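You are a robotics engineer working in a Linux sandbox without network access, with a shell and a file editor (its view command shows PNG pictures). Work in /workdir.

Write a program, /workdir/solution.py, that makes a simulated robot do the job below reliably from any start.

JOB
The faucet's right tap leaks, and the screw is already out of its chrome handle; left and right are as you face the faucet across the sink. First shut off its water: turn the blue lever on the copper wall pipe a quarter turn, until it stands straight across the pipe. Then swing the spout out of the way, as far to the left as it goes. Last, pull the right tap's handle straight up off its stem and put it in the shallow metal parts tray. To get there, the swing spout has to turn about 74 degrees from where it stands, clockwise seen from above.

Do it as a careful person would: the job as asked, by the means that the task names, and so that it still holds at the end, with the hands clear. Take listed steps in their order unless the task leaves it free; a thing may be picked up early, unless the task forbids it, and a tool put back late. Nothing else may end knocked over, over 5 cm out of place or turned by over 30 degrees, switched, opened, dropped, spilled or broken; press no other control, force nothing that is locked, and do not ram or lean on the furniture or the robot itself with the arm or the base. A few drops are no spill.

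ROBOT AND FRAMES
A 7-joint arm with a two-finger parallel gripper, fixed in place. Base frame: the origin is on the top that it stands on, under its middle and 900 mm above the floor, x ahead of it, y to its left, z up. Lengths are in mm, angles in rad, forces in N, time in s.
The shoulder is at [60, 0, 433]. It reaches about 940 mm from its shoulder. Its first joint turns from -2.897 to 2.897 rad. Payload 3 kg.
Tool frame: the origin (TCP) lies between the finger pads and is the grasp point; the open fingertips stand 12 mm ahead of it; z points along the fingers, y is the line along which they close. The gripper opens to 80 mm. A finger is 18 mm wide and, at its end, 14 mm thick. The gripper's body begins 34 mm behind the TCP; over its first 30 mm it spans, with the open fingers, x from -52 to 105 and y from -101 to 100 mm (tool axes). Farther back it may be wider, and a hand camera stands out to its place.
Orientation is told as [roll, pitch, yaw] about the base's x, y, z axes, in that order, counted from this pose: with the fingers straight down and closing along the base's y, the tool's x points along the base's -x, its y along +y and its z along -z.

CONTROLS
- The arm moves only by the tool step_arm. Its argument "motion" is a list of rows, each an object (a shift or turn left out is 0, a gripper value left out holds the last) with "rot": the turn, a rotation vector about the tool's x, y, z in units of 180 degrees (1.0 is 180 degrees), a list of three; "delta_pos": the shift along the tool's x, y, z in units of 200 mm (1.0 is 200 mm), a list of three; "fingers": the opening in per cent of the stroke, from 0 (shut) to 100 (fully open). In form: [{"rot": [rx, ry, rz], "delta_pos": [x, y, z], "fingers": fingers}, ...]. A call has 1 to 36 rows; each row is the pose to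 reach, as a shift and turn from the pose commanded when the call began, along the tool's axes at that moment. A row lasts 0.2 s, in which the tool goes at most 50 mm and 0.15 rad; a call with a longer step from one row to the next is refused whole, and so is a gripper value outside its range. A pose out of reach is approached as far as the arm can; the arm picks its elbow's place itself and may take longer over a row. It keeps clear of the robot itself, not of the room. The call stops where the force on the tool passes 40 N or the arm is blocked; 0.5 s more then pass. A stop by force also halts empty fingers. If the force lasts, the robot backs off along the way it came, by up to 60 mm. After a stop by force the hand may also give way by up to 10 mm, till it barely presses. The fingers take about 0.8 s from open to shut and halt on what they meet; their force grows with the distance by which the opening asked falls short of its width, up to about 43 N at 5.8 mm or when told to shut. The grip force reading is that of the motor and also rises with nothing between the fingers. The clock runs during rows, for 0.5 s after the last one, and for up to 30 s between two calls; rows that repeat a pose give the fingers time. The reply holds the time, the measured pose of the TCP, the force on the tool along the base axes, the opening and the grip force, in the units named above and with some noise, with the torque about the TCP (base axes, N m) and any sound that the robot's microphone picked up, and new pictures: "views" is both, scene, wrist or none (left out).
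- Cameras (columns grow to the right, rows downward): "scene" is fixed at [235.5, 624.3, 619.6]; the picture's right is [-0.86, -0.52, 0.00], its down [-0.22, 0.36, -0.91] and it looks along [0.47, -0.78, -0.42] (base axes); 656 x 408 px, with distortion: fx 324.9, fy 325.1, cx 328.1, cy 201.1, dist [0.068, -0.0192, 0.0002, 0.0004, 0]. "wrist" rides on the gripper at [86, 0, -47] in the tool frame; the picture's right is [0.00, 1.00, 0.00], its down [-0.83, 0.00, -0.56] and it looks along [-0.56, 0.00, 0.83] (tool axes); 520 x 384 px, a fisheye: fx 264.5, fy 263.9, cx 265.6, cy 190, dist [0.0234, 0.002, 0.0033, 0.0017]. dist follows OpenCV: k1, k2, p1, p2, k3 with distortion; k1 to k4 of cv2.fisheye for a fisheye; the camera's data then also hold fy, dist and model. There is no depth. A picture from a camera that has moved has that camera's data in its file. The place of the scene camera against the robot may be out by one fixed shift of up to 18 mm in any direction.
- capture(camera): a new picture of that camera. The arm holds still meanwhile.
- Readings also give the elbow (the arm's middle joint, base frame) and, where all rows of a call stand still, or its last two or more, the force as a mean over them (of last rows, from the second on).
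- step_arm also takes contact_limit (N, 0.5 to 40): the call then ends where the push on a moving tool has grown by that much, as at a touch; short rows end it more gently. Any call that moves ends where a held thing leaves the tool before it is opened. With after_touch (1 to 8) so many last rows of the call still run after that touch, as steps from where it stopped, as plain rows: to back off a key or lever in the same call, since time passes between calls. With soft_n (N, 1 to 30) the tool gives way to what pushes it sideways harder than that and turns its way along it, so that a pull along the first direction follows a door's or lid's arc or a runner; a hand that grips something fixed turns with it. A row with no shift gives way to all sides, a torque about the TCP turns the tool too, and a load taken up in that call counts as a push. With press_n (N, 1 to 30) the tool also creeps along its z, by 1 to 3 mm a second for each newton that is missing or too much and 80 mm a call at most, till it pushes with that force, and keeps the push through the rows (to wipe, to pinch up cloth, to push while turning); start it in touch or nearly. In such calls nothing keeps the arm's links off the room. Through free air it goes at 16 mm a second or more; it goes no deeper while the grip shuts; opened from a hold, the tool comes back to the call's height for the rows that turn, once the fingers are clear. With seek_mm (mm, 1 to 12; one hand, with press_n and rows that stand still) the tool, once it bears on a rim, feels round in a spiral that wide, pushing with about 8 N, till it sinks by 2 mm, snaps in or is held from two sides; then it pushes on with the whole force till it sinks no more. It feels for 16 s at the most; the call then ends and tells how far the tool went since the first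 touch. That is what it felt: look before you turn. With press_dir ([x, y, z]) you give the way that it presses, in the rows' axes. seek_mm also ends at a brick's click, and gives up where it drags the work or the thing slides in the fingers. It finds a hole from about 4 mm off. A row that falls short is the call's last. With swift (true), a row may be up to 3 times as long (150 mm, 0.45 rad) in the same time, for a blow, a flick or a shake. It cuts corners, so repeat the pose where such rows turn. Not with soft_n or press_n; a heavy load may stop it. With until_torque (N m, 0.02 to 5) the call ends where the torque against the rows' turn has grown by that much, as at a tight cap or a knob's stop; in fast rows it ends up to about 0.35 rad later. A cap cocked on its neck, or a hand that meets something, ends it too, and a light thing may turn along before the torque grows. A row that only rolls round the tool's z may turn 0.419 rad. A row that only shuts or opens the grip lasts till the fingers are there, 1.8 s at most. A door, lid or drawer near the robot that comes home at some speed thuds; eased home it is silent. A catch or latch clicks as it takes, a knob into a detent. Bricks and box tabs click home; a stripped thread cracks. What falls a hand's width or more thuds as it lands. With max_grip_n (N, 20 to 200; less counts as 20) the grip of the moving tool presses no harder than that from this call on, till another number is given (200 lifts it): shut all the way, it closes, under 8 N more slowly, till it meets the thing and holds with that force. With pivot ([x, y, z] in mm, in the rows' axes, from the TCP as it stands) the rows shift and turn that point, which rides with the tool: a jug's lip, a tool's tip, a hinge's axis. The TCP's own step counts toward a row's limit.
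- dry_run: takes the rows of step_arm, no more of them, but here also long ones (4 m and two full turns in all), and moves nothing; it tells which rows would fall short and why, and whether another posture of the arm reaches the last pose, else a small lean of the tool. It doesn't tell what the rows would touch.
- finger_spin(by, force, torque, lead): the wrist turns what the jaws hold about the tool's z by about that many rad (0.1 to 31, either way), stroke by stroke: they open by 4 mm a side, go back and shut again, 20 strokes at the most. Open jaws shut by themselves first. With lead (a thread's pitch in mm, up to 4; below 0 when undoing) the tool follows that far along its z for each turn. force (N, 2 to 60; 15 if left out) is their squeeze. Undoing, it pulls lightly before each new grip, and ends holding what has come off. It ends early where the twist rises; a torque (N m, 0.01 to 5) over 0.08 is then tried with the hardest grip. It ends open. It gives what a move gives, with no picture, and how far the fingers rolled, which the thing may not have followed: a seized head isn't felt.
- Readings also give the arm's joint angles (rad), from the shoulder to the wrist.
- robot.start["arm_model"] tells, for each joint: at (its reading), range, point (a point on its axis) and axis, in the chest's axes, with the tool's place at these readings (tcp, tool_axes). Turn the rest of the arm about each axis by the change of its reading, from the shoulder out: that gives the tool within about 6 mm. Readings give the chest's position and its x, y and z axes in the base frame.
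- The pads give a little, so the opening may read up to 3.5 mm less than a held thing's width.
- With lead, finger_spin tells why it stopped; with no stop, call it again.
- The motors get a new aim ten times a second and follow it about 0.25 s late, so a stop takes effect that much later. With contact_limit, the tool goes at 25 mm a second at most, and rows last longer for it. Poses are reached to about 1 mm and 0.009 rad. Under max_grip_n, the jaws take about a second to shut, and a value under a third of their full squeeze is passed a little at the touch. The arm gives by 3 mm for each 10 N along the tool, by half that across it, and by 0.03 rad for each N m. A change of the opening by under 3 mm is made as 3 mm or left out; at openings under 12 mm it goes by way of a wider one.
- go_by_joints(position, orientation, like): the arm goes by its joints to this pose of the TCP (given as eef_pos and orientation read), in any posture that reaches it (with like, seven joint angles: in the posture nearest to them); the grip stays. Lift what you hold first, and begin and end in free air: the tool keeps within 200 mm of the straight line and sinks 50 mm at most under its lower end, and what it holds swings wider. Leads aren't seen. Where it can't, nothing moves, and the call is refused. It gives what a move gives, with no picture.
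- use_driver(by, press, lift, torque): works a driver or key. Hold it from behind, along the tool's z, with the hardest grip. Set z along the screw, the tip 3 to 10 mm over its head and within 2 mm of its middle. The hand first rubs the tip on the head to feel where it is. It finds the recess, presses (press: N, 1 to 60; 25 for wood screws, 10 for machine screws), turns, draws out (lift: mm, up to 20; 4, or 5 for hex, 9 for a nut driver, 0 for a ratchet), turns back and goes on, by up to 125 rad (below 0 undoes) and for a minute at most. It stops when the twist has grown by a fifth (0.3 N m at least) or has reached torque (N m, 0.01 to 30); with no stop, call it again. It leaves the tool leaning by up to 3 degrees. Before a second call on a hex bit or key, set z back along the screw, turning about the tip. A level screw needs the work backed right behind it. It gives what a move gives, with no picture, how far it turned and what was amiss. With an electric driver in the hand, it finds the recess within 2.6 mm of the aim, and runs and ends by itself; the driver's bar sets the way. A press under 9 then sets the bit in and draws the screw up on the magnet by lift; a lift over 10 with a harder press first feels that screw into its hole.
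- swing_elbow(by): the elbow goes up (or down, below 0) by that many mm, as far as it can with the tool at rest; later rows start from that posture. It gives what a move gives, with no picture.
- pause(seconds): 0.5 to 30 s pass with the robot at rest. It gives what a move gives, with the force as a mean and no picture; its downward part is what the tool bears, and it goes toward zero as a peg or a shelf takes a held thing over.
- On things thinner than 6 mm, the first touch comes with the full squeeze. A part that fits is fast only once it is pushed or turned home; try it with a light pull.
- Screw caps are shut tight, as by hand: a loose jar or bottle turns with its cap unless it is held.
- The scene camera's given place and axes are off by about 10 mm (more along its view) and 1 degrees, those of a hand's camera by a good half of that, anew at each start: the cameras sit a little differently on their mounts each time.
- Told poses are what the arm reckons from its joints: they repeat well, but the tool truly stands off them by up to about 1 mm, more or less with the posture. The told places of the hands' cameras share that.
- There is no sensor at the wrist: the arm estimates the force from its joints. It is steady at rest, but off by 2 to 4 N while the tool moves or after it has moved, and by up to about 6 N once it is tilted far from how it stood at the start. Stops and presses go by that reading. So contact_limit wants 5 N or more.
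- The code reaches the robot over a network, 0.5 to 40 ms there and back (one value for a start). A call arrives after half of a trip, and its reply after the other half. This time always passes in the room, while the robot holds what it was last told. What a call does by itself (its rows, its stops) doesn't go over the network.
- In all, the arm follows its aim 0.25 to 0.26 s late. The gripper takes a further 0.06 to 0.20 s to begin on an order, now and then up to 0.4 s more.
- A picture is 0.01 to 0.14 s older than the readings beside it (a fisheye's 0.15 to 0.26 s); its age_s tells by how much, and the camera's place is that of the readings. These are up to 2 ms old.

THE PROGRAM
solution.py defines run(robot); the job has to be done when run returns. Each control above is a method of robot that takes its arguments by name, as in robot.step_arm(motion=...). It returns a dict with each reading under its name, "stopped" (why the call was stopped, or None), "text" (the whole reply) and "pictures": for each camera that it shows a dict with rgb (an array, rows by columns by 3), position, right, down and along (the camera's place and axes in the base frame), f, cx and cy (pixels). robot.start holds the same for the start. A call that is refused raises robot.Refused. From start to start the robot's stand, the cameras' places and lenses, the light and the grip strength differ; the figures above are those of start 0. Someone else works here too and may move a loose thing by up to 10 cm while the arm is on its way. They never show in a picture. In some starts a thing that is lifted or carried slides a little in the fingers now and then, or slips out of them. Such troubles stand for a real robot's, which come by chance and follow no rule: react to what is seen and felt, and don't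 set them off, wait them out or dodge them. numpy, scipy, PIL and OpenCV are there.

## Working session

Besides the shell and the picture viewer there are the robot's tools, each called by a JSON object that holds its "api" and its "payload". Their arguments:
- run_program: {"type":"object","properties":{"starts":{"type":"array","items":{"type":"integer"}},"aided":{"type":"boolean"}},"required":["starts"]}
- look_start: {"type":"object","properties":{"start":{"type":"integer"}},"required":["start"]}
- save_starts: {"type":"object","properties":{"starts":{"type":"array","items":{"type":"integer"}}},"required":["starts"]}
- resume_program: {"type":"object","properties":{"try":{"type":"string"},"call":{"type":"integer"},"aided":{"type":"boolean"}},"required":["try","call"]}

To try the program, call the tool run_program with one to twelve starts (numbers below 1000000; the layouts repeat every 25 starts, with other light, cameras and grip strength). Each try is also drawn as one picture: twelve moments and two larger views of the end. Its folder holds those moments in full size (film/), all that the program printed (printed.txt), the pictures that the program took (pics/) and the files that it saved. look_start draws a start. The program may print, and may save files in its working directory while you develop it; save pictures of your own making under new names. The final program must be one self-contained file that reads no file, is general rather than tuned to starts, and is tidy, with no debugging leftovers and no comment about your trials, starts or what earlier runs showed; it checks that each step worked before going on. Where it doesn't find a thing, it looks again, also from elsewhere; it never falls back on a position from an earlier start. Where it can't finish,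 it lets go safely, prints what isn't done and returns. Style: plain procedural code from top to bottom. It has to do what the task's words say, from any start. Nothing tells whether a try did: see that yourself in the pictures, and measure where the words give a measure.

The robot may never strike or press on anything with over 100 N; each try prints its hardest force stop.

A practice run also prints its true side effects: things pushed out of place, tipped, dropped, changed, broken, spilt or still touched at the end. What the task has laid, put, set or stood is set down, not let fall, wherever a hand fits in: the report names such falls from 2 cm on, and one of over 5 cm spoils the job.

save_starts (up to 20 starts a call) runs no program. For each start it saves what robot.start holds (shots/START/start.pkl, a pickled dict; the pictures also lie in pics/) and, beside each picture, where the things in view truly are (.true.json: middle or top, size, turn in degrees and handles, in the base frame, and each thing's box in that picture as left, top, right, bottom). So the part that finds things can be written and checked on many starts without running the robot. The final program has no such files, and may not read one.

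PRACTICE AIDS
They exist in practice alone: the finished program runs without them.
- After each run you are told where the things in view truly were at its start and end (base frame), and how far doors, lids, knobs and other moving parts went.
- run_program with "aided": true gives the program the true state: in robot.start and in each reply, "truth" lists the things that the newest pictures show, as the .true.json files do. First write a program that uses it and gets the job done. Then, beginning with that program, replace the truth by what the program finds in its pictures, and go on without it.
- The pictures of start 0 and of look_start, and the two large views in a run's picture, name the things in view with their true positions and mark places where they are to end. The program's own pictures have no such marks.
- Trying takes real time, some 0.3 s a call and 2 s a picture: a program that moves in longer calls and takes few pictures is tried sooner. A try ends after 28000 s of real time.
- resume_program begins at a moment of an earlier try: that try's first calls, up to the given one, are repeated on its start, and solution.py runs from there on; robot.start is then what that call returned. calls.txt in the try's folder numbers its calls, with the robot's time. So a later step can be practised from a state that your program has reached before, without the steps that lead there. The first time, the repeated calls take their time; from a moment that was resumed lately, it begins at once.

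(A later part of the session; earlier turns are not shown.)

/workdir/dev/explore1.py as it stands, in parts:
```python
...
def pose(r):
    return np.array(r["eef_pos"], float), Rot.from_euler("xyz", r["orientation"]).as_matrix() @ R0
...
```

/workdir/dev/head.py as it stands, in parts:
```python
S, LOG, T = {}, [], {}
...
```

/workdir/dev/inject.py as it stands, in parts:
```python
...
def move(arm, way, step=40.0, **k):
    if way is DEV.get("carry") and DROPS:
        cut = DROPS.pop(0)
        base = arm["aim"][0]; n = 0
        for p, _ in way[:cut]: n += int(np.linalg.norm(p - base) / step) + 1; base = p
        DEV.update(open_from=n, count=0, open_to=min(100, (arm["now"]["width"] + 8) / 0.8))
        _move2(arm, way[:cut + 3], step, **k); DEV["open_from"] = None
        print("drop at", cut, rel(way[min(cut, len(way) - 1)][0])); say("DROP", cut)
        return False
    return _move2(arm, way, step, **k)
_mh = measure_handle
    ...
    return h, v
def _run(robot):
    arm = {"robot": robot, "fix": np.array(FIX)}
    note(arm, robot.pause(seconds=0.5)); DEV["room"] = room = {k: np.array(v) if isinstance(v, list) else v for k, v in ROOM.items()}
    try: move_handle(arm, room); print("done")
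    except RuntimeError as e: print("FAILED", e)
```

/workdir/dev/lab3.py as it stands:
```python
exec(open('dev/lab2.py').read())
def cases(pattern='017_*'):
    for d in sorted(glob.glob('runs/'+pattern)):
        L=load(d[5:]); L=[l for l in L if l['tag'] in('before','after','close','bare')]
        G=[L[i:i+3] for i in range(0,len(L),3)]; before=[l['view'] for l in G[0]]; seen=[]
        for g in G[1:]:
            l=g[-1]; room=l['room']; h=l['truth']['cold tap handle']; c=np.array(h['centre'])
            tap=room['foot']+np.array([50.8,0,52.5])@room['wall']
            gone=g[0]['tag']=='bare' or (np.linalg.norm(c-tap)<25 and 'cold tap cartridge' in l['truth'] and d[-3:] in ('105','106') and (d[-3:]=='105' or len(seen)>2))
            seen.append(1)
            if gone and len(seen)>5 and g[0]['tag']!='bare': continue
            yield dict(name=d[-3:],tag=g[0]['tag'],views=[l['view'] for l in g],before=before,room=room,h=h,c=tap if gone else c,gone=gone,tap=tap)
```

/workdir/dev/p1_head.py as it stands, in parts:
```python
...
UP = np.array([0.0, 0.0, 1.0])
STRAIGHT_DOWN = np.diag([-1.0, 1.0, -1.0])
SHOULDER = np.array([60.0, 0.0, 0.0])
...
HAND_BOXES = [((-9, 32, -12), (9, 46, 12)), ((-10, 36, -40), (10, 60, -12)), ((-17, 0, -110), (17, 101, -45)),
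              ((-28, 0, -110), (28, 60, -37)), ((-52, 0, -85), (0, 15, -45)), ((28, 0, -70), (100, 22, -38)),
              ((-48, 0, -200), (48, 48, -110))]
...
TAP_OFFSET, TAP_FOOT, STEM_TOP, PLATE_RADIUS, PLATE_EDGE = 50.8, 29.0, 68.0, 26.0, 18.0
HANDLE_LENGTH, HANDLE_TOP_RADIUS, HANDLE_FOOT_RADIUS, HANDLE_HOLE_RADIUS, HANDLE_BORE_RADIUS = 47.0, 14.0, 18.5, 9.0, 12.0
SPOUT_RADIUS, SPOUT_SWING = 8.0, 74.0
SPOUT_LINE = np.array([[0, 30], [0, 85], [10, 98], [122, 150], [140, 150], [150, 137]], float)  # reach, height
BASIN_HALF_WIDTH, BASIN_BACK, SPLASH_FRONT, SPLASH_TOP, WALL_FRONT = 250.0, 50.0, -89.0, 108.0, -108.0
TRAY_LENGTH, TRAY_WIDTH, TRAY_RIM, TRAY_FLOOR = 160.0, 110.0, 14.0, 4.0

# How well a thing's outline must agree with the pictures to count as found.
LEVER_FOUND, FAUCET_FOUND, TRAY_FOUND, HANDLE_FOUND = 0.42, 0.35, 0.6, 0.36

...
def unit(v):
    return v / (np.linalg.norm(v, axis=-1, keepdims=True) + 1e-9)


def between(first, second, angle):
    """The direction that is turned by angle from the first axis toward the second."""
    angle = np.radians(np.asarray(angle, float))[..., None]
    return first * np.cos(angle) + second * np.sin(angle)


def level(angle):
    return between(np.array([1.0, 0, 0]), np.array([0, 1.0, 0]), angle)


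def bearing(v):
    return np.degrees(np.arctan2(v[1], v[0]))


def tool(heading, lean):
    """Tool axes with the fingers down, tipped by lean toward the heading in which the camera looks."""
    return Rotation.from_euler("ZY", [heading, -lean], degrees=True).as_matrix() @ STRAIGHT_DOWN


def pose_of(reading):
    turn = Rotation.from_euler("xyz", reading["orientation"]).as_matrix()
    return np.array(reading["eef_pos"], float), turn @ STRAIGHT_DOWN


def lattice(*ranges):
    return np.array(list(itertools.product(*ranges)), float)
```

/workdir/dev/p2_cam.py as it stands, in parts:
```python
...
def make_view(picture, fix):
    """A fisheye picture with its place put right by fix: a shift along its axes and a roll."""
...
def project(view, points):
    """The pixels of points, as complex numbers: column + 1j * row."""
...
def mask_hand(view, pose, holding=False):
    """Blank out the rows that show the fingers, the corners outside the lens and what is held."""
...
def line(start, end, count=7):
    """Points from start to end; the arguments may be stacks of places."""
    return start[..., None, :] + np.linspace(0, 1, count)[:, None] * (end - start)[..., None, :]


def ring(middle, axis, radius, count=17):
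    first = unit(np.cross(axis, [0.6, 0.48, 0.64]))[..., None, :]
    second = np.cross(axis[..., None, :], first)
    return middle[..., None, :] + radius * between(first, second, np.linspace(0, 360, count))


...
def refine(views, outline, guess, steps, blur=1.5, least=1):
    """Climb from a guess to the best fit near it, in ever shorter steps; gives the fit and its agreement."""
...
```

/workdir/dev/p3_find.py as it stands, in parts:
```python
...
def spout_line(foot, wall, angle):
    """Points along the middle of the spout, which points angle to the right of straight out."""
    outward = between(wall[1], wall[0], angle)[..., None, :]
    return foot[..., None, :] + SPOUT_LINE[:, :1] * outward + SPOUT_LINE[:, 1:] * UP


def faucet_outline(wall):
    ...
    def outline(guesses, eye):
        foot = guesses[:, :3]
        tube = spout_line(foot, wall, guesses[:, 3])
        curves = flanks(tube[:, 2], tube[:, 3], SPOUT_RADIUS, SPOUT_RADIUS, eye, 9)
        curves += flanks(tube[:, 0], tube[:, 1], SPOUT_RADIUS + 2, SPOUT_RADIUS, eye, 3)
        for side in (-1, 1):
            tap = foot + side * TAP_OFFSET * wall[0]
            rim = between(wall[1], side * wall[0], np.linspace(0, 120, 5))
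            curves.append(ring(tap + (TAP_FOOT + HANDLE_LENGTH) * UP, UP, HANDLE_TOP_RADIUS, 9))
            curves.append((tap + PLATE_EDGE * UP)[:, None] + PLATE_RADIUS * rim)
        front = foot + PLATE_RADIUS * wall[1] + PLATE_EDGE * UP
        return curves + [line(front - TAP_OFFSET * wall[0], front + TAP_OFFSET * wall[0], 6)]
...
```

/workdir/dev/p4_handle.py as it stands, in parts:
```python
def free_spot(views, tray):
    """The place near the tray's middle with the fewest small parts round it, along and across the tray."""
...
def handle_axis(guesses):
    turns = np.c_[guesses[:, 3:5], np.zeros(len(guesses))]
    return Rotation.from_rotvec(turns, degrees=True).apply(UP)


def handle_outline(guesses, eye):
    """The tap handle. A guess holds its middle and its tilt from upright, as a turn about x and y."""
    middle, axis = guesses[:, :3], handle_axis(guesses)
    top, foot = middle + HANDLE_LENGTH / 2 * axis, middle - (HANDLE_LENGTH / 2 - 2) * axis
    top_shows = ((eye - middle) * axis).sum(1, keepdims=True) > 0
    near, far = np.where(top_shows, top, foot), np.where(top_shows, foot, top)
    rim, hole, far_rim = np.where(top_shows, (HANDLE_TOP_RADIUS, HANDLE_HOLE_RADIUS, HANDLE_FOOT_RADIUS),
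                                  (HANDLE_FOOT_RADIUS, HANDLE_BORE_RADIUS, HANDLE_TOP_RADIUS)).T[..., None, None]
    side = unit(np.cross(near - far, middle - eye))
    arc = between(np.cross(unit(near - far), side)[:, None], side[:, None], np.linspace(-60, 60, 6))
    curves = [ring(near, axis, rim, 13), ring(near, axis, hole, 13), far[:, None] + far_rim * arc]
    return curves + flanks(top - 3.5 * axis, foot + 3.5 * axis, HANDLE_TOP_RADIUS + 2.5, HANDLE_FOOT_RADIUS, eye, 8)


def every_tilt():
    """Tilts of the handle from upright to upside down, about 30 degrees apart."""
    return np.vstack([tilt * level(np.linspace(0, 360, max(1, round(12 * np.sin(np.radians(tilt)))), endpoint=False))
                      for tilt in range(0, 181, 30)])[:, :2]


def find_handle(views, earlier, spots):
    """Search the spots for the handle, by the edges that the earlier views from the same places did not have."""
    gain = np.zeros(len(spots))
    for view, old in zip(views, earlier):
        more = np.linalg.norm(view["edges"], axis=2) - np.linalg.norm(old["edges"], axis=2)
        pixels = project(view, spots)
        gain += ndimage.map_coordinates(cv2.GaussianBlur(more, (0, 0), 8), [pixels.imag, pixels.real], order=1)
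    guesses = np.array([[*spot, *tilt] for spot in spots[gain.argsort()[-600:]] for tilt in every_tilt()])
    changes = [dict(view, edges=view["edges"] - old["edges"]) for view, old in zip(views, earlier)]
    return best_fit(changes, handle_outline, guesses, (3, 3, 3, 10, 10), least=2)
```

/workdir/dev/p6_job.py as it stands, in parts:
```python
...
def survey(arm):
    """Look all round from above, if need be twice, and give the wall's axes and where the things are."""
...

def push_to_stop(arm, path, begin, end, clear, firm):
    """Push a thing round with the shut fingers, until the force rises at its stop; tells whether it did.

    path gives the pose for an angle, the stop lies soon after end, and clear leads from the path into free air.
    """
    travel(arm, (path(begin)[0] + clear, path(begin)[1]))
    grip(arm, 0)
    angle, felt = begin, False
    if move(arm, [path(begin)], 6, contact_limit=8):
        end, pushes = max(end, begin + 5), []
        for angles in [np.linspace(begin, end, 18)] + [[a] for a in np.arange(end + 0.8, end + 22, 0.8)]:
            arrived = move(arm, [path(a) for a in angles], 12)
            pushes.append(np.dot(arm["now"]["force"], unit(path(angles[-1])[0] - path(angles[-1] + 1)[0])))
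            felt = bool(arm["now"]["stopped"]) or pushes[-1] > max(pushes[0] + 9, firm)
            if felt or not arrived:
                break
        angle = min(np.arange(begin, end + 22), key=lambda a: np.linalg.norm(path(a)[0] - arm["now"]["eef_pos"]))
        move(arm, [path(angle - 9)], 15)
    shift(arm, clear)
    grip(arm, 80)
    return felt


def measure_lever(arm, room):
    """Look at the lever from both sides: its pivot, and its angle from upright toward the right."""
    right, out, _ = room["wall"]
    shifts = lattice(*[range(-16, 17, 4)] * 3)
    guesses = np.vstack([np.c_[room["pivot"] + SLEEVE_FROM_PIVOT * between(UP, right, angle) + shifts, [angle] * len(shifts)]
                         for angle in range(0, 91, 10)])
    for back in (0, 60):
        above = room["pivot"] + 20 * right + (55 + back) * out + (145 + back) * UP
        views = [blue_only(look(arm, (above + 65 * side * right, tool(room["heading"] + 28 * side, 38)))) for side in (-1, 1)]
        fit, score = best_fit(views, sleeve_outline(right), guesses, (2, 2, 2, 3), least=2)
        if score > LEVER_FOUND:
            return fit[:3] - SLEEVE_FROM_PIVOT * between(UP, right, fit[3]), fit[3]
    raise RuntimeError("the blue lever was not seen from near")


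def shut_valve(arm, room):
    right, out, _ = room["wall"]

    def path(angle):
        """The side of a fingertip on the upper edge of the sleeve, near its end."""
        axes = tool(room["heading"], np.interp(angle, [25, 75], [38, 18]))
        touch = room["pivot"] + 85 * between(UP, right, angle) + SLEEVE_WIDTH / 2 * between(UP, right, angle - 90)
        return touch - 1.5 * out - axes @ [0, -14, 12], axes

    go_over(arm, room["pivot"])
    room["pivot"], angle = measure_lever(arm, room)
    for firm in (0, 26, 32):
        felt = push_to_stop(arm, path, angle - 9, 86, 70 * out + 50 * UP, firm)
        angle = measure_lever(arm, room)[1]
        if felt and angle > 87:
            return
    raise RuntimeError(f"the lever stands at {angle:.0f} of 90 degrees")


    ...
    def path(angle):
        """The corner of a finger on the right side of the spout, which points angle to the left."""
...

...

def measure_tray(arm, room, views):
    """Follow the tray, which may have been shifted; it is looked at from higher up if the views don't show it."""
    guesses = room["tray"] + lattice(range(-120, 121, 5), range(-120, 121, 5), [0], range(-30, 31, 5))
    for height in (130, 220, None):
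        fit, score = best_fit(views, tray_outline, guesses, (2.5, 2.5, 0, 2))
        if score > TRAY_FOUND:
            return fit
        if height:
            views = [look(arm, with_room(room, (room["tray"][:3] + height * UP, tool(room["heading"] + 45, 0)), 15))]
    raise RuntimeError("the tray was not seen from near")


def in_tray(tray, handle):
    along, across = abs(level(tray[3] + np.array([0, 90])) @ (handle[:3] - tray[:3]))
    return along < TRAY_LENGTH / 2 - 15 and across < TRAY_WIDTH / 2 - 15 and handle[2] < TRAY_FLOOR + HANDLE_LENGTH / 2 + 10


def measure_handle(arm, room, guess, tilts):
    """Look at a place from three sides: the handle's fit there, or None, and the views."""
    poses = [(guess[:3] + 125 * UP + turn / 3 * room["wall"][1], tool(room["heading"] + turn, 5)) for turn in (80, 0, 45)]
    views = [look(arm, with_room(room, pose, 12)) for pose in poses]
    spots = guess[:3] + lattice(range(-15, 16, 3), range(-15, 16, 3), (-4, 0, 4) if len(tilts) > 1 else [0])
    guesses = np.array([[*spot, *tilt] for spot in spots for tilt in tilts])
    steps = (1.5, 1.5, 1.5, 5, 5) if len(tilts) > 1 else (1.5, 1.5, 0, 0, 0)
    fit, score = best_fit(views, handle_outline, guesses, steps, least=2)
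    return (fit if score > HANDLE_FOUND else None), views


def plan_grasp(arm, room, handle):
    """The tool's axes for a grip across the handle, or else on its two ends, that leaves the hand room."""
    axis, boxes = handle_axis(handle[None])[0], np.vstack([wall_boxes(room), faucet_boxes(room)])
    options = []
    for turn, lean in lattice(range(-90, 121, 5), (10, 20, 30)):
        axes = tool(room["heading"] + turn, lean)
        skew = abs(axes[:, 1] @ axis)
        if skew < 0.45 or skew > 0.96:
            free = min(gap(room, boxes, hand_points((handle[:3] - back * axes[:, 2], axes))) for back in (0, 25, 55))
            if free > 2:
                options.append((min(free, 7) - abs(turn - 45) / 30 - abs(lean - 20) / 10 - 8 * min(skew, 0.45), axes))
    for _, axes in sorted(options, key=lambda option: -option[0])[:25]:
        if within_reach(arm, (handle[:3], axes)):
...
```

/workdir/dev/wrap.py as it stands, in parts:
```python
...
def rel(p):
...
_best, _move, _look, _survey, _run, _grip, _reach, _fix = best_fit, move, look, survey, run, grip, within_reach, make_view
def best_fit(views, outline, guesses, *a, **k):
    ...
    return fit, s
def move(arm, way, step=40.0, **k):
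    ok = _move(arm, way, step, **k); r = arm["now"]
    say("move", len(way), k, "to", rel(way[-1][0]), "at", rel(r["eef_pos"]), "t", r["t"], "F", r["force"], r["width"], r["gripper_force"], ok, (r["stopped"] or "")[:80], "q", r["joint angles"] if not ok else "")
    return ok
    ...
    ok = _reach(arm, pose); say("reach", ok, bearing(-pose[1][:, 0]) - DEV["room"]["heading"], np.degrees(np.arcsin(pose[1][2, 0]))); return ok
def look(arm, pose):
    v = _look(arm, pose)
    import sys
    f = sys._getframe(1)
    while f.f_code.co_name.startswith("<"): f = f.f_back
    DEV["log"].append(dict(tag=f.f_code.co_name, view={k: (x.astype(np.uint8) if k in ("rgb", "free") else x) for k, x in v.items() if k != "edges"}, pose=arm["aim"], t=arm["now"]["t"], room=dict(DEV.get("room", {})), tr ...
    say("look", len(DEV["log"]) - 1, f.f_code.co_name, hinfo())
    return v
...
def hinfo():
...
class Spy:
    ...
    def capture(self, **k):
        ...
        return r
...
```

```bash
cd /workdir && python3 - <<'E'
p=open('dev/p1_head.py').read()
p=p.replace('''HANDLE_LENGTH, HANDLE_TOP_RADIUS, HANDLE_FOOT_RADIUS, HANDLE_HOLE_RADIUS, HANDLE_BORE_RADIUS = 47.0, 14.0, 18.5, 9.0, 12.0
''','''HANDLE_LENGTH, HANDLE_END_RADIUS, HANDLE_TOP_RADIUS, HANDLE_FOOT_RADIUS, HANDLE_HOLE_RADIUS = 47.0, 14.3, 16.0, 19.0, 9.5
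''')
p=p.replace('''# How well a thing's outline''','''# The ways in which the handle can rest: the height of its middle, its tilt, and how many directions of that to try.
SEATED = [(52.5, 0, 1)]
ON_STEM = SEATED + [(55, 14, 6), (58, 28, 12)]
LOOSE = [(24, 0, 1), (28, 0, 1), (18, 94, 24), (23, 94, 24), (24, 180, 1), (28, 180, 1)]

# How well a thing's outline''').replace("0.42, 0.35, 0.6, 0.36","0.42, 0.35, 0.6, 0.35")
open('dev/p1_head.py','w').write(p)
p=open('dev/p3_find.py').read()
p=p.replace("UP, HANDLE_TOP_RADIUS, 9))","UP, HANDLE_END_RADIUS, 9))")
open('dev/p3_find.py','w').write(p)
p=open('dev/p4_handle.py').read()
p=p[:p.index('def handle_outline')]+'''def handle_outline(guesses, eye):
    """The tap handle's ends, sides and facets. A guess holds its middle and its tilt, as a turn about x and y."""
    middle, axis = guesses[:, :3], handle_axis(guesses)
    top_shows = ((eye - middle) * axis).sum(1, keepdims=True) > 0
    front = np.where(top_shows, axis, -axis)
    hole, far_rim = np.where(top_shows, (HANDLE_HOLE_RADIUS, HANDLE_FOOT_RADIUS), HANDLE_END_RADIUS).T[..., None, None]
    side = unit(np.cross(front, middle - eye))
    face = np.cross(front, side)
    near, far = middle + HANDLE_LENGTH / 2 * front, middle - (HANDLE_LENGTH / 2 - 1) * front
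    curves = [ring(near, axis, HANDLE_END_RADIUS, 13), ring(near, axis, hole, 13),
              far[:, None] + far_rim * between(face[:, None], side[:, None], np.linspace(-60, 60, 6))]
    for angle, count in ((-90, 8), (-35, 4), (0, 4), (35, 4), (90, 8)):
        outward = between(face, side, angle)
        curves.append(line(middle + 19 * axis + HANDLE_TOP_RADIUS * outward, middle - 16 * axis + HANDLE_FOOT_RADIUS * outward, count))
    return curves


def handle_guesses(spots, rests):
    """The handle over each of the spots, resting in each of the ways."""
    ways = [(height, *tilt * level(360 * k / count)[:2]) for height, tilt, count in rests for k in range(count)]
    return np.array([(*spot[:2], *way) for spot in spots for way in ways])


def find_handle(views, earlier, spots):
    """Search the spots for the loose handle, by the edges that earlier views from the same places did not have."""
    gain = np.zeros(len(spots))
    for sign, view in [(1, view) for view in views] + [(-1, view) for view in earlier]:
        pixels, busy = project(view, spots), cv2.GaussianBlur(np.linalg.norm(view["edges"], axis=2), (0, 0), 8)
        gain += sign * ndimage.map_coordinates(busy, [pixels.imag, pixels.real], order=1)
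    changes = views + [dict(view, edges=-view["edges"]) for view in earlier]
    return best_fit(changes, handle_outline, handle_guesses(spots[gain.argsort()[-400:]], LOOSE), (2, 2, 0, 8, 8), least=4)[0]


'''
open('dev/p4_handle.py','w').write(p)
E
cat > dev/p5_arm.py <<'E'
# ---------------------------------------------------------------- keeping the hand clear

def box_points(low, high):
    return lattice(*[np.linspace(a, b, int((b - a) / 14) + 2) for a, b in zip(low, high)])


HAND = np.vstack([box_points(*box) * [1, side, 1] for box in HAND_BOXES for side in (-1, 1)])
LOAD = np.vstack([ring(-HANDLE_LENGTH / 2 * UP, UP, radius) for radius in (10, 20)])  # the foot of the held handle


def wall_boxes(room):
    """The wall, the backsplash, the pipes and their levers, as boxes along the wall's axes."""
    along, out, up = room["wall"] @ (room["pivot"] - room["foot"])
    return [((-2000, -2000, 0), (2000, WALL_FRONT, 2000)), ((-2000, -2000, 0), (2000, SPLASH_FRONT, SPLASH_TOP)),
            ((along - 115, -2000, 0), (along + 15, out - 26, 2000)),
            ((along - 205, -2000, up - 25), (along + 105, out + 12, up + 25))]


def faucet_boxes(room):
    """The plate, the left handle, the right stem and the spout, as boxes along the wall's axes."""
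    tube = spout_line(np.zeros(3), np.eye(3), room["spout"])
    return [((-TAP_OFFSET - PLATE_RADIUS, -PLATE_RADIUS, 0), (TAP_OFFSET + PLATE_RADIUS, PLATE_RADIUS, TAP_FOOT - 4)),
            ((-TAP_OFFSET - 32, -20, 0), (-TAP_OFFSET + 32, 20, TAP_FOOT + HANDLE_LENGTH)),
            ((TAP_OFFSET - 10, -10, 0), (TAP_OFFSET + 10, 10, STEM_TOP)),
            *[(point - SPOUT_RADIUS, point + SPOUT_RADIUS) for point in line(tube[:-1], tube[1:], 8).reshape(-1, 3)]]


def clears(room, boxes, points, margin):
    """Whether all the points stay farther than the margin from all the boxes."""
    points = (points - room["foot"]) @ room["wall"].T
    return all(np.linalg.norm(points - np.clip(points, *box), axis=1).min() > margin for box in boxes)


def with_room(room, pose, margin, loaded=False):
    """The pose, moved up over the faucet and out from the wall until the hand clears them by the margin."""
    place, points = pose[0], np.vstack([HAND @ pose[1].T] + [LOAD] * loaded)
    while True:
        if not clears(room, faucet_boxes(room), place + points, margin):
            place = place + 2 * UP
        elif not clears(room, wall_boxes(room), place + points, margin):
            place = place + 2 * room["wall"][1]
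        else:
            return place, pose[1]


# ---------------------------------------------------------------- moving the arm

def note(arm, reply):
    """Keep a reply as the newest reading, and count the next move from where the tool is."""
    arm["now"], arm["aim"] = reply, pose_of(reply)


def in_steps(way, step):
    """The straight lines through these poses, cut into steps that each fit into a row."""
    poses = way[:1]
    for (start, start_axes), (end, end_axes) in zip(way, way[1:]):
        turn = Rotation.from_matrix(start_axes.T @ end_axes).as_rotvec()
        count = int(max(np.linalg.norm(end - start) / step, np.linalg.norm(turn) / 0.13)) + 1
        for part in np.arange(1, count + 1) / count:
            poses.append((start + part * (end - start), start_axes @ Rotation.from_rotvec(part * turn).as_matrix()))
    return poses


def row_to(start, pose):
    return {"rot": (Rotation.from_matrix(start[1].T @ pose[1]).as_rotvec() / np.pi).tolist(),
            "delta_pos": ((pose[0] - start[0]) @ start[1] / 200).tolist()}


def move(arm, way, step=45.0, **options):
    """Take the tool through these poses; tells whether it came to the last one."""
    poses = in_steps([arm["aim"]] + way, step)
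    for first in range(0, len(poses) - 1, 36):
        some = poses[first + 1:first + 37]
        note(arm, arm["robot"].step_arm(motion=[row_to(poses[first], pose) for pose in some], **options))
        if arm["now"]["stopped"] or np.linalg.norm(arm["aim"][0] - some[-1][0]) > 22:
            return False
        arm["aim"] = some[-1]
    return True


def travel(arm, room, pose):
    """Go round the faucet and the pipes to a pose in free air, or as near to it as there is room and reach."""
    move(arm, [with_room(room, step, 14) for step in in_steps([arm["aim"], pose], 25)[1:]])
    if arm["now"]["stopped"] and "left the tool" not in arm["now"]["stopped"]:
        raise RuntimeError("the arm met something on its way")
    arm["aim"] = pose_of(arm["now"])


def shift(arm, by, step=15.0, **options):
    place, axes = pose_of(arm["now"])
    return move(arm, [(place + by, axes)], step, **options)


def within_reach(arm, pose):
    return not arm["robot"].dry_run(motion=[row_to(arm["aim"], pose)]).get("would fall short")


def lookout(heading, radius=400.0):
    return SHOULDER + radius * level(heading) + 520 * UP, tool(heading, 12)


def swing_to(arm, heading, radius=400.0):
    """Turn the arm, high above the counter and with its elbow up, to the lookout at this heading."""
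    place, axes = lookout(heading, radius)
    angles = Rotation.from_matrix(axes @ STRAIGHT_DOWN).as_euler("xyz")
    note(arm, arm["robot"].go_by_joints(position=place.tolist(), orientation=angles.tolist(),
                                        like=[float(np.radians(heading)), -0.5, 0, 2.3, 0, 1.1, 0]))


def go_over(arm, room, place):
    """Come by way of the lookouts to the one that faces this place."""
    travel(arm, room, lookout(bearing(arm["aim"][0] - SHOULDER)))
    swing_to(arm, bearing(place - SHOULDER))


def grip(arm, opening):
    arm["now"] = arm["robot"].step_arm(motion=[{"fingers": float(min(opening / 0.8, 100))}])


def holding(arm):
    return 25 < arm["now"]["width"] < 60 and arm["now"]["gripper_force"] > 8


def look(arm, room, pose):
    """Go to the pose and give the hand camera's view from there."""
    travel(arm, room, pose)
    picture = arm["robot"].capture(camera="wrist")["pictures"]["wrist"]
    return mask_hand(make_view(picture, arm["fix"]), arm["aim"], holding(arm))


def lower_until_touch(arm):
    """Go down until the hand sinks no farther under a light push."""
    for _ in range(4):
        height = arm["now"]["eef_pos"][2]
        shift(arm, (14 - height) * UP, 2, contact_limit=6)
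        if arm["now"]["eef_pos"][2] > height - 3 or not holding(arm):
            return


def let_go(arm, room):
    """Open the fingers a little, lift the hand clear and open them fully."""
    grip(arm, arm["now"]["width"] + 12)
    place, axes = pose_of(arm["now"])
    travel(arm, room, (place + 100 * UP, axes))
    grip(arm, 80)


E
python3 - <<'E'
p=open('/workdir/dev/p6_job.py').read()
p=p.replace("def push_to_stop(arm, path,","def push_to_stop(arm, room, path,").replace("push_to_stop(arm, path,","push_to_stop(arm, room, path,")
p=p.replace("travel(arm, (path(begin)[0]","travel(arm, room, (path(begin)[0]").replace("look(arm, (above","look(arm, room, (above").replace("go_over(arm, room[","go_over(arm, room, room[")
p=p[:p.index("def measure_tray")]+'''def measure_tray(arm, room, views):
    """Follow the tray, which may have been shifted; it is looked at from higher up if the views don't show it."""
    guesses = room["tray"] + lattice(range(-120, 121, 5), range(-120, 121, 5), [0], range(-30, 31, 5))
    for height in (None, 130, 220):
        if height:
            views = [look(arm, room, (room["tray"][:3] + height * UP, tool(room["heading"] + 45, 5)))]
        fit, score = best_fit(views, tray_outline, guesses, (2.5, 2.5, 0, 2))
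        if score > TRAY_FOUND:
            return fit
    raise RuntimeError("the tray was not seen from near")


def in_tray(tray, handle):
    along, across = abs(level(tray[3] + np.array([0, 90])) @ (handle[:3] - tray[:3]))
    return along < TRAY_LENGTH / 2 - 18 and across < TRAY_WIDTH / 2 - 18


def measure_handle(arm, room, place, rests):
    """Look at a place from three sides: the handle's fit there, its agreement and the views."""
    above = place * [1, 1, 0] + (rests[0][0] + 125) * UP
    views = [look(arm, room, (above + turn / 3 * room["wall"][1], tool(room["heading"] + turn, 5))) for turn in (80, 0, 45)]
    guesses = handle_guesses(place[:2] + lattice(range(-18, 19, 3), range(-18, 19, 3)), rests)
    tilt_step = 0 if rests is SEATED else 4
    return *best_fit(views, handle_outline, guesses, (1.5, 1.5, 0, tilt_step, tilt_step), least=2), views


def plan_grasp(arm, room, handle):
    """The best pose for a grip that has room and is within reach: across the handle, at its middle."""
    axis, boxes = handle_axis(handle[None])[0], wall_boxes(room) + faucet_boxes(room)
    options = []
    for turn, lean, offset, margin in lattice(range(-90, 121, 5), (10, 20, 30), (0, 5, 10, 15), (7, 4, 1)):
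        axes = tool(room["heading"] + turn, lean)
        skew = np.degrees(np.arcsin(min(abs(axes[:, 1] @ axis), 1)))
        cost = abs(turn - 45) / 30 + abs(lean - 20) / 10 + offset / 2 - 0.7 * margin + min(skew, 110 - skew) ** 2 / 200
        place = np.r_[handle[:2], max(handle[2], 21)] + offset * room["wall"][1]
        options.append((cost, place, axes, margin))
    for _, place, axes, margin in sorted(options, key=lambda option: option[0]):
        points = place + np.vstack([HAND - [0, 0, back] for back in (0, 25, 55)]) @ axes.T
        if clears(room, boxes, points, margin) and within_reach(arm, (place, axes)):
            return place, axes
    raise RuntimeError("the hand has no room to take the handle where it lies")


def take_handle(arm, room, handle, views):
    """Grip the handle, after a last look at it from close by; tells whether it is between the fingers."""
    place, axes = plan_grasp(arm, room, handle)
    back = -55 * axes[:, 2]
    travel(arm, room, (place + back + 60 * UP, axes))
    views = views + [look(arm, room, (place + back, axes))]
    place = place + (refine(views, handle_outline, handle, (1, 1, 0, 0, 0))[0] - handle)[:3]
    grip(arm, 64)
    move(arm, [(place + back, axes), (place, axes)], 6, contact_limit=8)
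    if np.linalg.norm(arm["aim"][0] - place) < 12:
        grip(arm, 0)
    if holding(arm):
        return True
    grip(arm, 64)
    shift(arm, back)
    return False


def carry_way(room, start, goal):
    """Poses that go straight up from the start, then low along the back of the sink, and on to the goal."""
    right, out, _ = room["wall"]
    along, side = (start[0] - room["foot"]) @ right, np.sign((goal[0] - room["foot"]) @ right)
    low = (HANDLE_LENGTH / 2 + 24) * UP
    corners = [(start[0] * [1, 1, 0] + low, start[1]), goal]
    if side * along < BASIN_HALF_WIDTH - 50:
        corners[1:1] = [(room["foot"] + far * right - 28 * out + low, tool(room["heading"] + 30, 20))
                        for far in (along + 50 * side, BASIN_HALF_WIDTH * side)]
    way = [with_room(room, pose, 8, loaded=True) for pose in in_steps(corners, 25)]
    heights = ndimage.maximum_filter1d([place[2] for place, _ in way], 3)
    way = [(np.r_[place[:2], height], axes) for (place, axes), height in zip(way, heights)]
    top = max(heights[0] - start[0][2], 16)
    return [(start[0] + rise * UP, start[1]) for rise in (3, 6, 10, 15, (15 + top) / 2, top, top)] + way[1:]


def put_in_tray(arm, room, spot):
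    """Carry the held handle to this spot in the tray and set it down; tells whether it was held all the way."""
    def over_spot():
        place = room["tray"][:3] + spot @ level(room["tray"][3] + np.array([0, 90]))
        return place + (HANDLE_LENGTH / 2 + TRAY_RIM + 24) * UP, tool(room["heading"] + 45, 20)

    arrived = move(arm, carry_way(room, pose_of(arm["now"]), over_spot()))
    if arrived:
        room["tray"] = measure_tray(arm, room, [look(arm, room, over_spot())])
        travel(arm, room, over_spot())
    grip(arm, 0)
    held = holding(arm)
    if held:
        lower_until_touch(arm)
    let_go(arm, room)
    return arrived and held


def search_spots(room):
    """The places where a lost handle can lie within the hand's reach: the back of the sink and the counter."""
    length = (room["tray"][:3] - room["foot"]) @ room["wall"][0]
    spots = lattice(np.arange(min(length, 0) - 200, max(length, 0) + 200, 4), np.arange(SPLASH_FRONT + 15, 300, 4), [24])
    along, out = spots[:, 0], spots[:, 1]
    in_basin = (abs(along) < BASIN_HALF_WIDTH - 10) & (out > BASIN_BACK + 10)
    on_faucet = (abs(along) < TAP_OFFSET + PLATE_RADIUS) & (abs(out) < PLATE_RADIUS)
    return room["foot"] + spots[~in_basin & ~on_faucet] @ room["wall"]


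def move_handle(arm, room):
    tap = room["foot"] + TAP_OFFSET * room["wall"][0]
    watch = [(place + 240 * UP, tool(room["heading"], 0)) for place in line(room["tray"][:3], tap + 60 * room["wall"][1], 3)]
    earlier = [look(arm, room, pose) for pose in watch]
    room["tray"] = measure_tray(arm, room, earlier)
    spot = free_spot(earlier, room["tray"])
    handle, score, views = measure_handle(arm, room, tap, SEATED)
    for _ in range(6):
        if score < HANDLE_FOUND:
            # It is not where it should be: it lies loose somewhere, or it has fallen back on its stem.
            loose = find_handle([look(arm, room, pose) for pose in watch], earlier, search_spots(room))
            sightings = [measure_handle(arm, room, tap, ON_STEM), measure_handle(arm, room, loose[:3], LOOSE)]
            handle, score, views = max(sightings, key=lambda sighting: sighting[1])
        if score < HANDLE_FOUND:
            raise RuntimeError("the handle is not to be seen within reach")
        if np.linalg.norm(handle[:3] - room["tray"][:3]) < TRAY_LENGTH:
            room["tray"] = measure_tray(arm, room, views)
            if in_tray(room["tray"], handle):
                return
        score = 0
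        if take_handle(arm, room, handle, views) and put_in_tray(arm, room, spot):
            handle, score, views = measure_handle(arm, room, arm["aim"][0], LOOSE)
    raise RuntimeError("the handle would not stay in the fingers")


# ---------------------------------------------------------------- the job

def run(robot):
    arm, room = {"robot": robot}, None
    note(arm, robot.start)
    to_do = ["shut the valve", "swing the spout to the left", "put the handle in the tray"]
    try:
        room = survey(arm)
        for step in (shut_valve, swing_spout, move_handle):
            step(arm, room)
            print("Done:", to_do.pop(0))
    except (RuntimeError, robot.Refused) as trouble:
        print(f"Not done: {', '.join(to_do)} ({trouble})")
        if holding(arm):
            lower_until_touch(arm)
            let_go(arm, room)
'''
open('/workdir/dev/p6_job.py','w').write(p)
p=open('/workdir/dev/wrap.py').read()
p=p.replace("def look(arm, pose):\n    v = _look(arm, pose)","def look(arm, room, pose):\n    v = _look(arm, room, pose)").replace("step=40.0","step=45.0")
open('/workdir/dev/wrap.py','w').write(p)
p=open('/workdir/dev/inject.py').read()
p=p.replace("step=40.0","step=45.0")
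p=p.replace('''        base = arm["aim"][0]; n = 0
        for p, _ in way[:cut]: n += int(np.linalg.norm(p - base) / step) + 1; base = p
''','''        n = len(in_steps([arm["aim"]] + way[:cut], step)) - 1
''').replace('''        print("drop at"''','''        note(arm, arm["robot"].step_arm(motion=[{"fingers": 0}])); print("drop at"''')
a=p.index("def measure_handle"); b=p.index("def _run")
p=p[:a]+'''def measure_handle(arm, room, guess, rests):
    h, s, v = _mh(arm, room, guess, rests)
    print(f"  {len(rests)} {s:.2f}", rel(h[:3]).round(), (room["wall"] @ handle_axis(h[None])[0]).round(1), hinfo())
    return h, s, v
'''+p[b:]
open('/workdir/dev/inject.py','w').write(p)
E
cat > dev/e14.py <<'E'
exec(open('dev/lab3.py').read())
within_reach=lambda a,p:True
for c in cases():
    room=c['room']; W=room['wall']; on=np.linalg.norm(c['c']-c['tap'])<25
    s=f"{c['name']} {c['tag']} {'GONE' if c['gone'] else c['h']['tilt']} {(W@(c['c']-room['foot'])).round()}"; t=time.time()
    if c['tag']=='after':
        f=find_handle(c['views'],c['before'],search_spots(room)); s+=f" -> {(W@(f[:3]-room['foot'])).round()}"
    else:
        f,sc=best_fit(c['views'],handle_outline,handle_guesses(c['c'][:2]+lattice(range(-18,19,3),range(-18,19,3)),ON_STEM if on else LOOSE),(1.5,1.5,0,4,4),least=2)
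        s+=f" {sc:.2f} {W@(f[:3]-c['c'])} {W@handle_axis(f[None])[0]}"
        if not c['gone']:
            p,ax=plan_grasp(None,room,f); s+=f" yaw {bearing(-ax[:,0])-room['heading']:.0f} lean {np.degrees(np.arcsin(-ax[2,0])):.0f} off {(p-f[:3])@W[1]:.0f} skew {abs(ax[:,1]@handle_axis(f[None])[0]):.2f}"
    print(s,f'{time.time()-t:.1f}s')
ax=tool(room['heading']+45,20); t=time.time()
way=carry_way(room,(c['tap'],ax),(room['tray'][:3]+61*UP,ax)); print(time.time()-t); print(np.array([W@(p-room['foot']) for p,_ in way]).T.round())
E
python3 dev/e14.py
```

```text
103 close 0 [53. -0. 52.] 0.51 [-2.7 -0.8  0.5] [0. 0. 1.] yaw 45 lean 20 off 0 skew 0.03 0.4s
103 after 26 [60. -6. 58.] -> [ 30. -53.  23.] 1.4s
103 close 26 [60. -6. 58.] 0.58 [-2.1  1.8  0. ] [ 0.4 -0.3  0.9] yaw 45 lean 20 off 0 skew 0.45 0.5s
104 close 0 [55.  0. 52.] 0.56 [-5.8  0.1  3. ] [0.1 0.  1. ] yaw 45 lean 20 off 0 skew 0.01 0.5s
104 after 28 [63. -1. 58.] -> [ 73. -37.  18.] 1.3s
104 close 28 [63. -1. 58.] 0.57 [-5.8  0.3  0. ] [ 0.5 -0.1  0.9] yaw 50 lean 20 off 0 skew 0.41 0.4s
104 after 97 [265.  33.  20.] -> [267.  25.  18.] 1.3s
104 bare GONE [51.  0. 52.] 0.38 [ 2.1 14.1  2.5] [-0.1  0.3  1. ] 0.4s
104 close 97 [265.  33.  20.] 0.54 [-1.5 -3.8 -2. ] [-1.  -0.1 -0.2] yaw 80 lean 20 off 0 skew 0.03 0.5s
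104 after 97 [354. -53.  16.] -> [348. -53.  18.] 1.3s
104 close 97 [354. -53.  16.] 0.80 [-4.9  1.5  2. ] [-0.7 -0.7 -0.1] yaw 10 lean 30 off 0 skew 0.58 0.8s
105 close 0 [54.  1. 52.] 0.51 [-3.1 -2.5  0.5] [0. 0. 1.] yaw 45 lean 20 off 0 skew 0.02 0.4s
105 after GONE [51. -0. 52.] -> [ 75. -63.  18.] 1.4s
105 close GONE [51. -0. 52.] 0.39 [ 3.  13.9  5.5] [0.1 0.5 0.9] 0.3s
105 after GONE [51. -0. 52.] -> [ -7. -27.  23.] 1.4s
105 close GONE [51. -0. 52.] 0.35 [ 2.4 13.   5.5] [0.1 0.5 0.9] 0.4s
106 close 0 [57.  2. 52.] 0.48 [-7.7 -1.1  0.5] [0. 0. 1.] yaw 45 lean 20 off 0 skew 0.02 0.4s
106 after 26 [65.  1. 58.] -> [ 28. -52.  18.] 1.4s
106 close 26 [65.  1. 58.] 0.54 [-8.2  0.5  0. ] [ 0.4 -0.1  0.9] yaw 55 lean 20 off 0 skew 0.30 0.4s
106 after GONE [51. -0. 52.] -> [ -9. -22.  18.] 1.4s
106 close GONE [51. -0. 52.] 0.39 [ 2.7 14.1  2.5] [-0.   0.3  1. ] 0.4s
107 close 0 [53.  2. 52.] 0.51 [-4.4 -0.4  0.5] [ 0. -0.  1.] yaw 45 lean 20 off 0 skew 0.03 0.5s
107 after 177 [215. -55.  29.] -> [217. -53.  28.] 1.5s
107 bare GONE [51. -0. 52.] 0.32 [-1.2 12.1  5.5] [0.1 0.4 0.9] 0.4s
107 close 177 [215. -55.  29.] 0.67 [ 0.8  4.2 -1. ] [-0. -0. -1.] yaw 20 lean 30 off 0 skew 0.01 0.8s
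107 after 93 [154. -14.  20.] -> [152. -15.  18.] 1.3s
107 close 93 [154. -14.  20.] 0.60 [-0.4  3.3  3. ] [ 0.9  0.4 -0. ] yaw 45 lean 30 off 0 skew 0.38 0.5s
107 after 93 [336.  12.  16.] -> [342.  11.  18.] 1.3s
107 close 93 [336.  12.  16.] 0.56 [ 4.5 -0.   2. ] [-0.5  0.8 -0.1] yaw -30 lean 20 off 0 skew 0.05 0.5s
107 after 93 [485. 131.  20.] -> [354. 264.  18.] 1.4s
107 close 93 [485. 131.  20.] 0.62 [ 0.8 -3.4 -2. ] [-0.9 -0.5  0. ] yaw 55 lean 20 off 0 skew 0.06 0.4s
108 close 0 [50. -3. 52.] 0.43 [-1.3  0.3  0.5] [-0.  0.  1.] yaw 45 lean 20 off 0 skew 0.04 0.4s
108 after 97 [183.  13.  20.] -> [183.  13.  18.] 1.4s
108 bare GONE [51. -0. 52.] 0.33 [-0.8 11.5  2.5] [0.1 0.4 0.9] 0.4s
108 close 97 [183.  13.  20.] 0.69 [-0.8  1.6  3. ] [ 0.7 -0.7 -0.2] yaw -40 lean 20 off 0 skew 0.03 0.5s
108 after 97 [299.  40.  20.] -> [300.  43.  23.] 1.3s
108 close 97 [299.  40.  20.] 0.50 [ 0.8 -1.1 -2. ] [ 1.  -0.2  0. ] yaw 15 lean 20 off 0 skew 1.00 0.5s
108 after 96 [241. -48.  21.] -> [246. -42.  18.] 1.3s
108 close 96 [241. -48.  21.] 0.58 [2.9 7.5 2. ] [ 0.8 -0.6 -0.1] yaw 25 lean 30 off 0 skew 0.98 0.5s
108 after 93 [457. 125.  20.] -> [462. 134.  18.] 1.3s
108 close 93 [457. 125.  20.] 0.66 [ 3.1  5.9 -2. ] [ 0.7 -0.7 -0.1] yaw 45 lean 20 off 0 skew 1.00 0.5s
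0.11523890495300293
[[ 51.  51.  51.  51.  51.  51.  51.  67.  84. 101. 126. 151. 175. 200. 225. 250. 270. 290. 311. 331. 351. 371. 391. 412. 432. 452. 472.]
 [ -0.  -0.  -0.  -0.  -0.  -0.  -0.  -9. -19. -28. -28. -28. -28. -28. -28. -28. -13.   1.  18.  30.  45.  59.  74.  88. 103. 117. 132.]
 [ 56.  58.  62.  68.  84. 102. 102. 102. 102. 100.  92.  48.  48.  48.  48.  49.  50.  51.  52.  54.  55.  56.  57.  59.  60.  61.  61.]]
```

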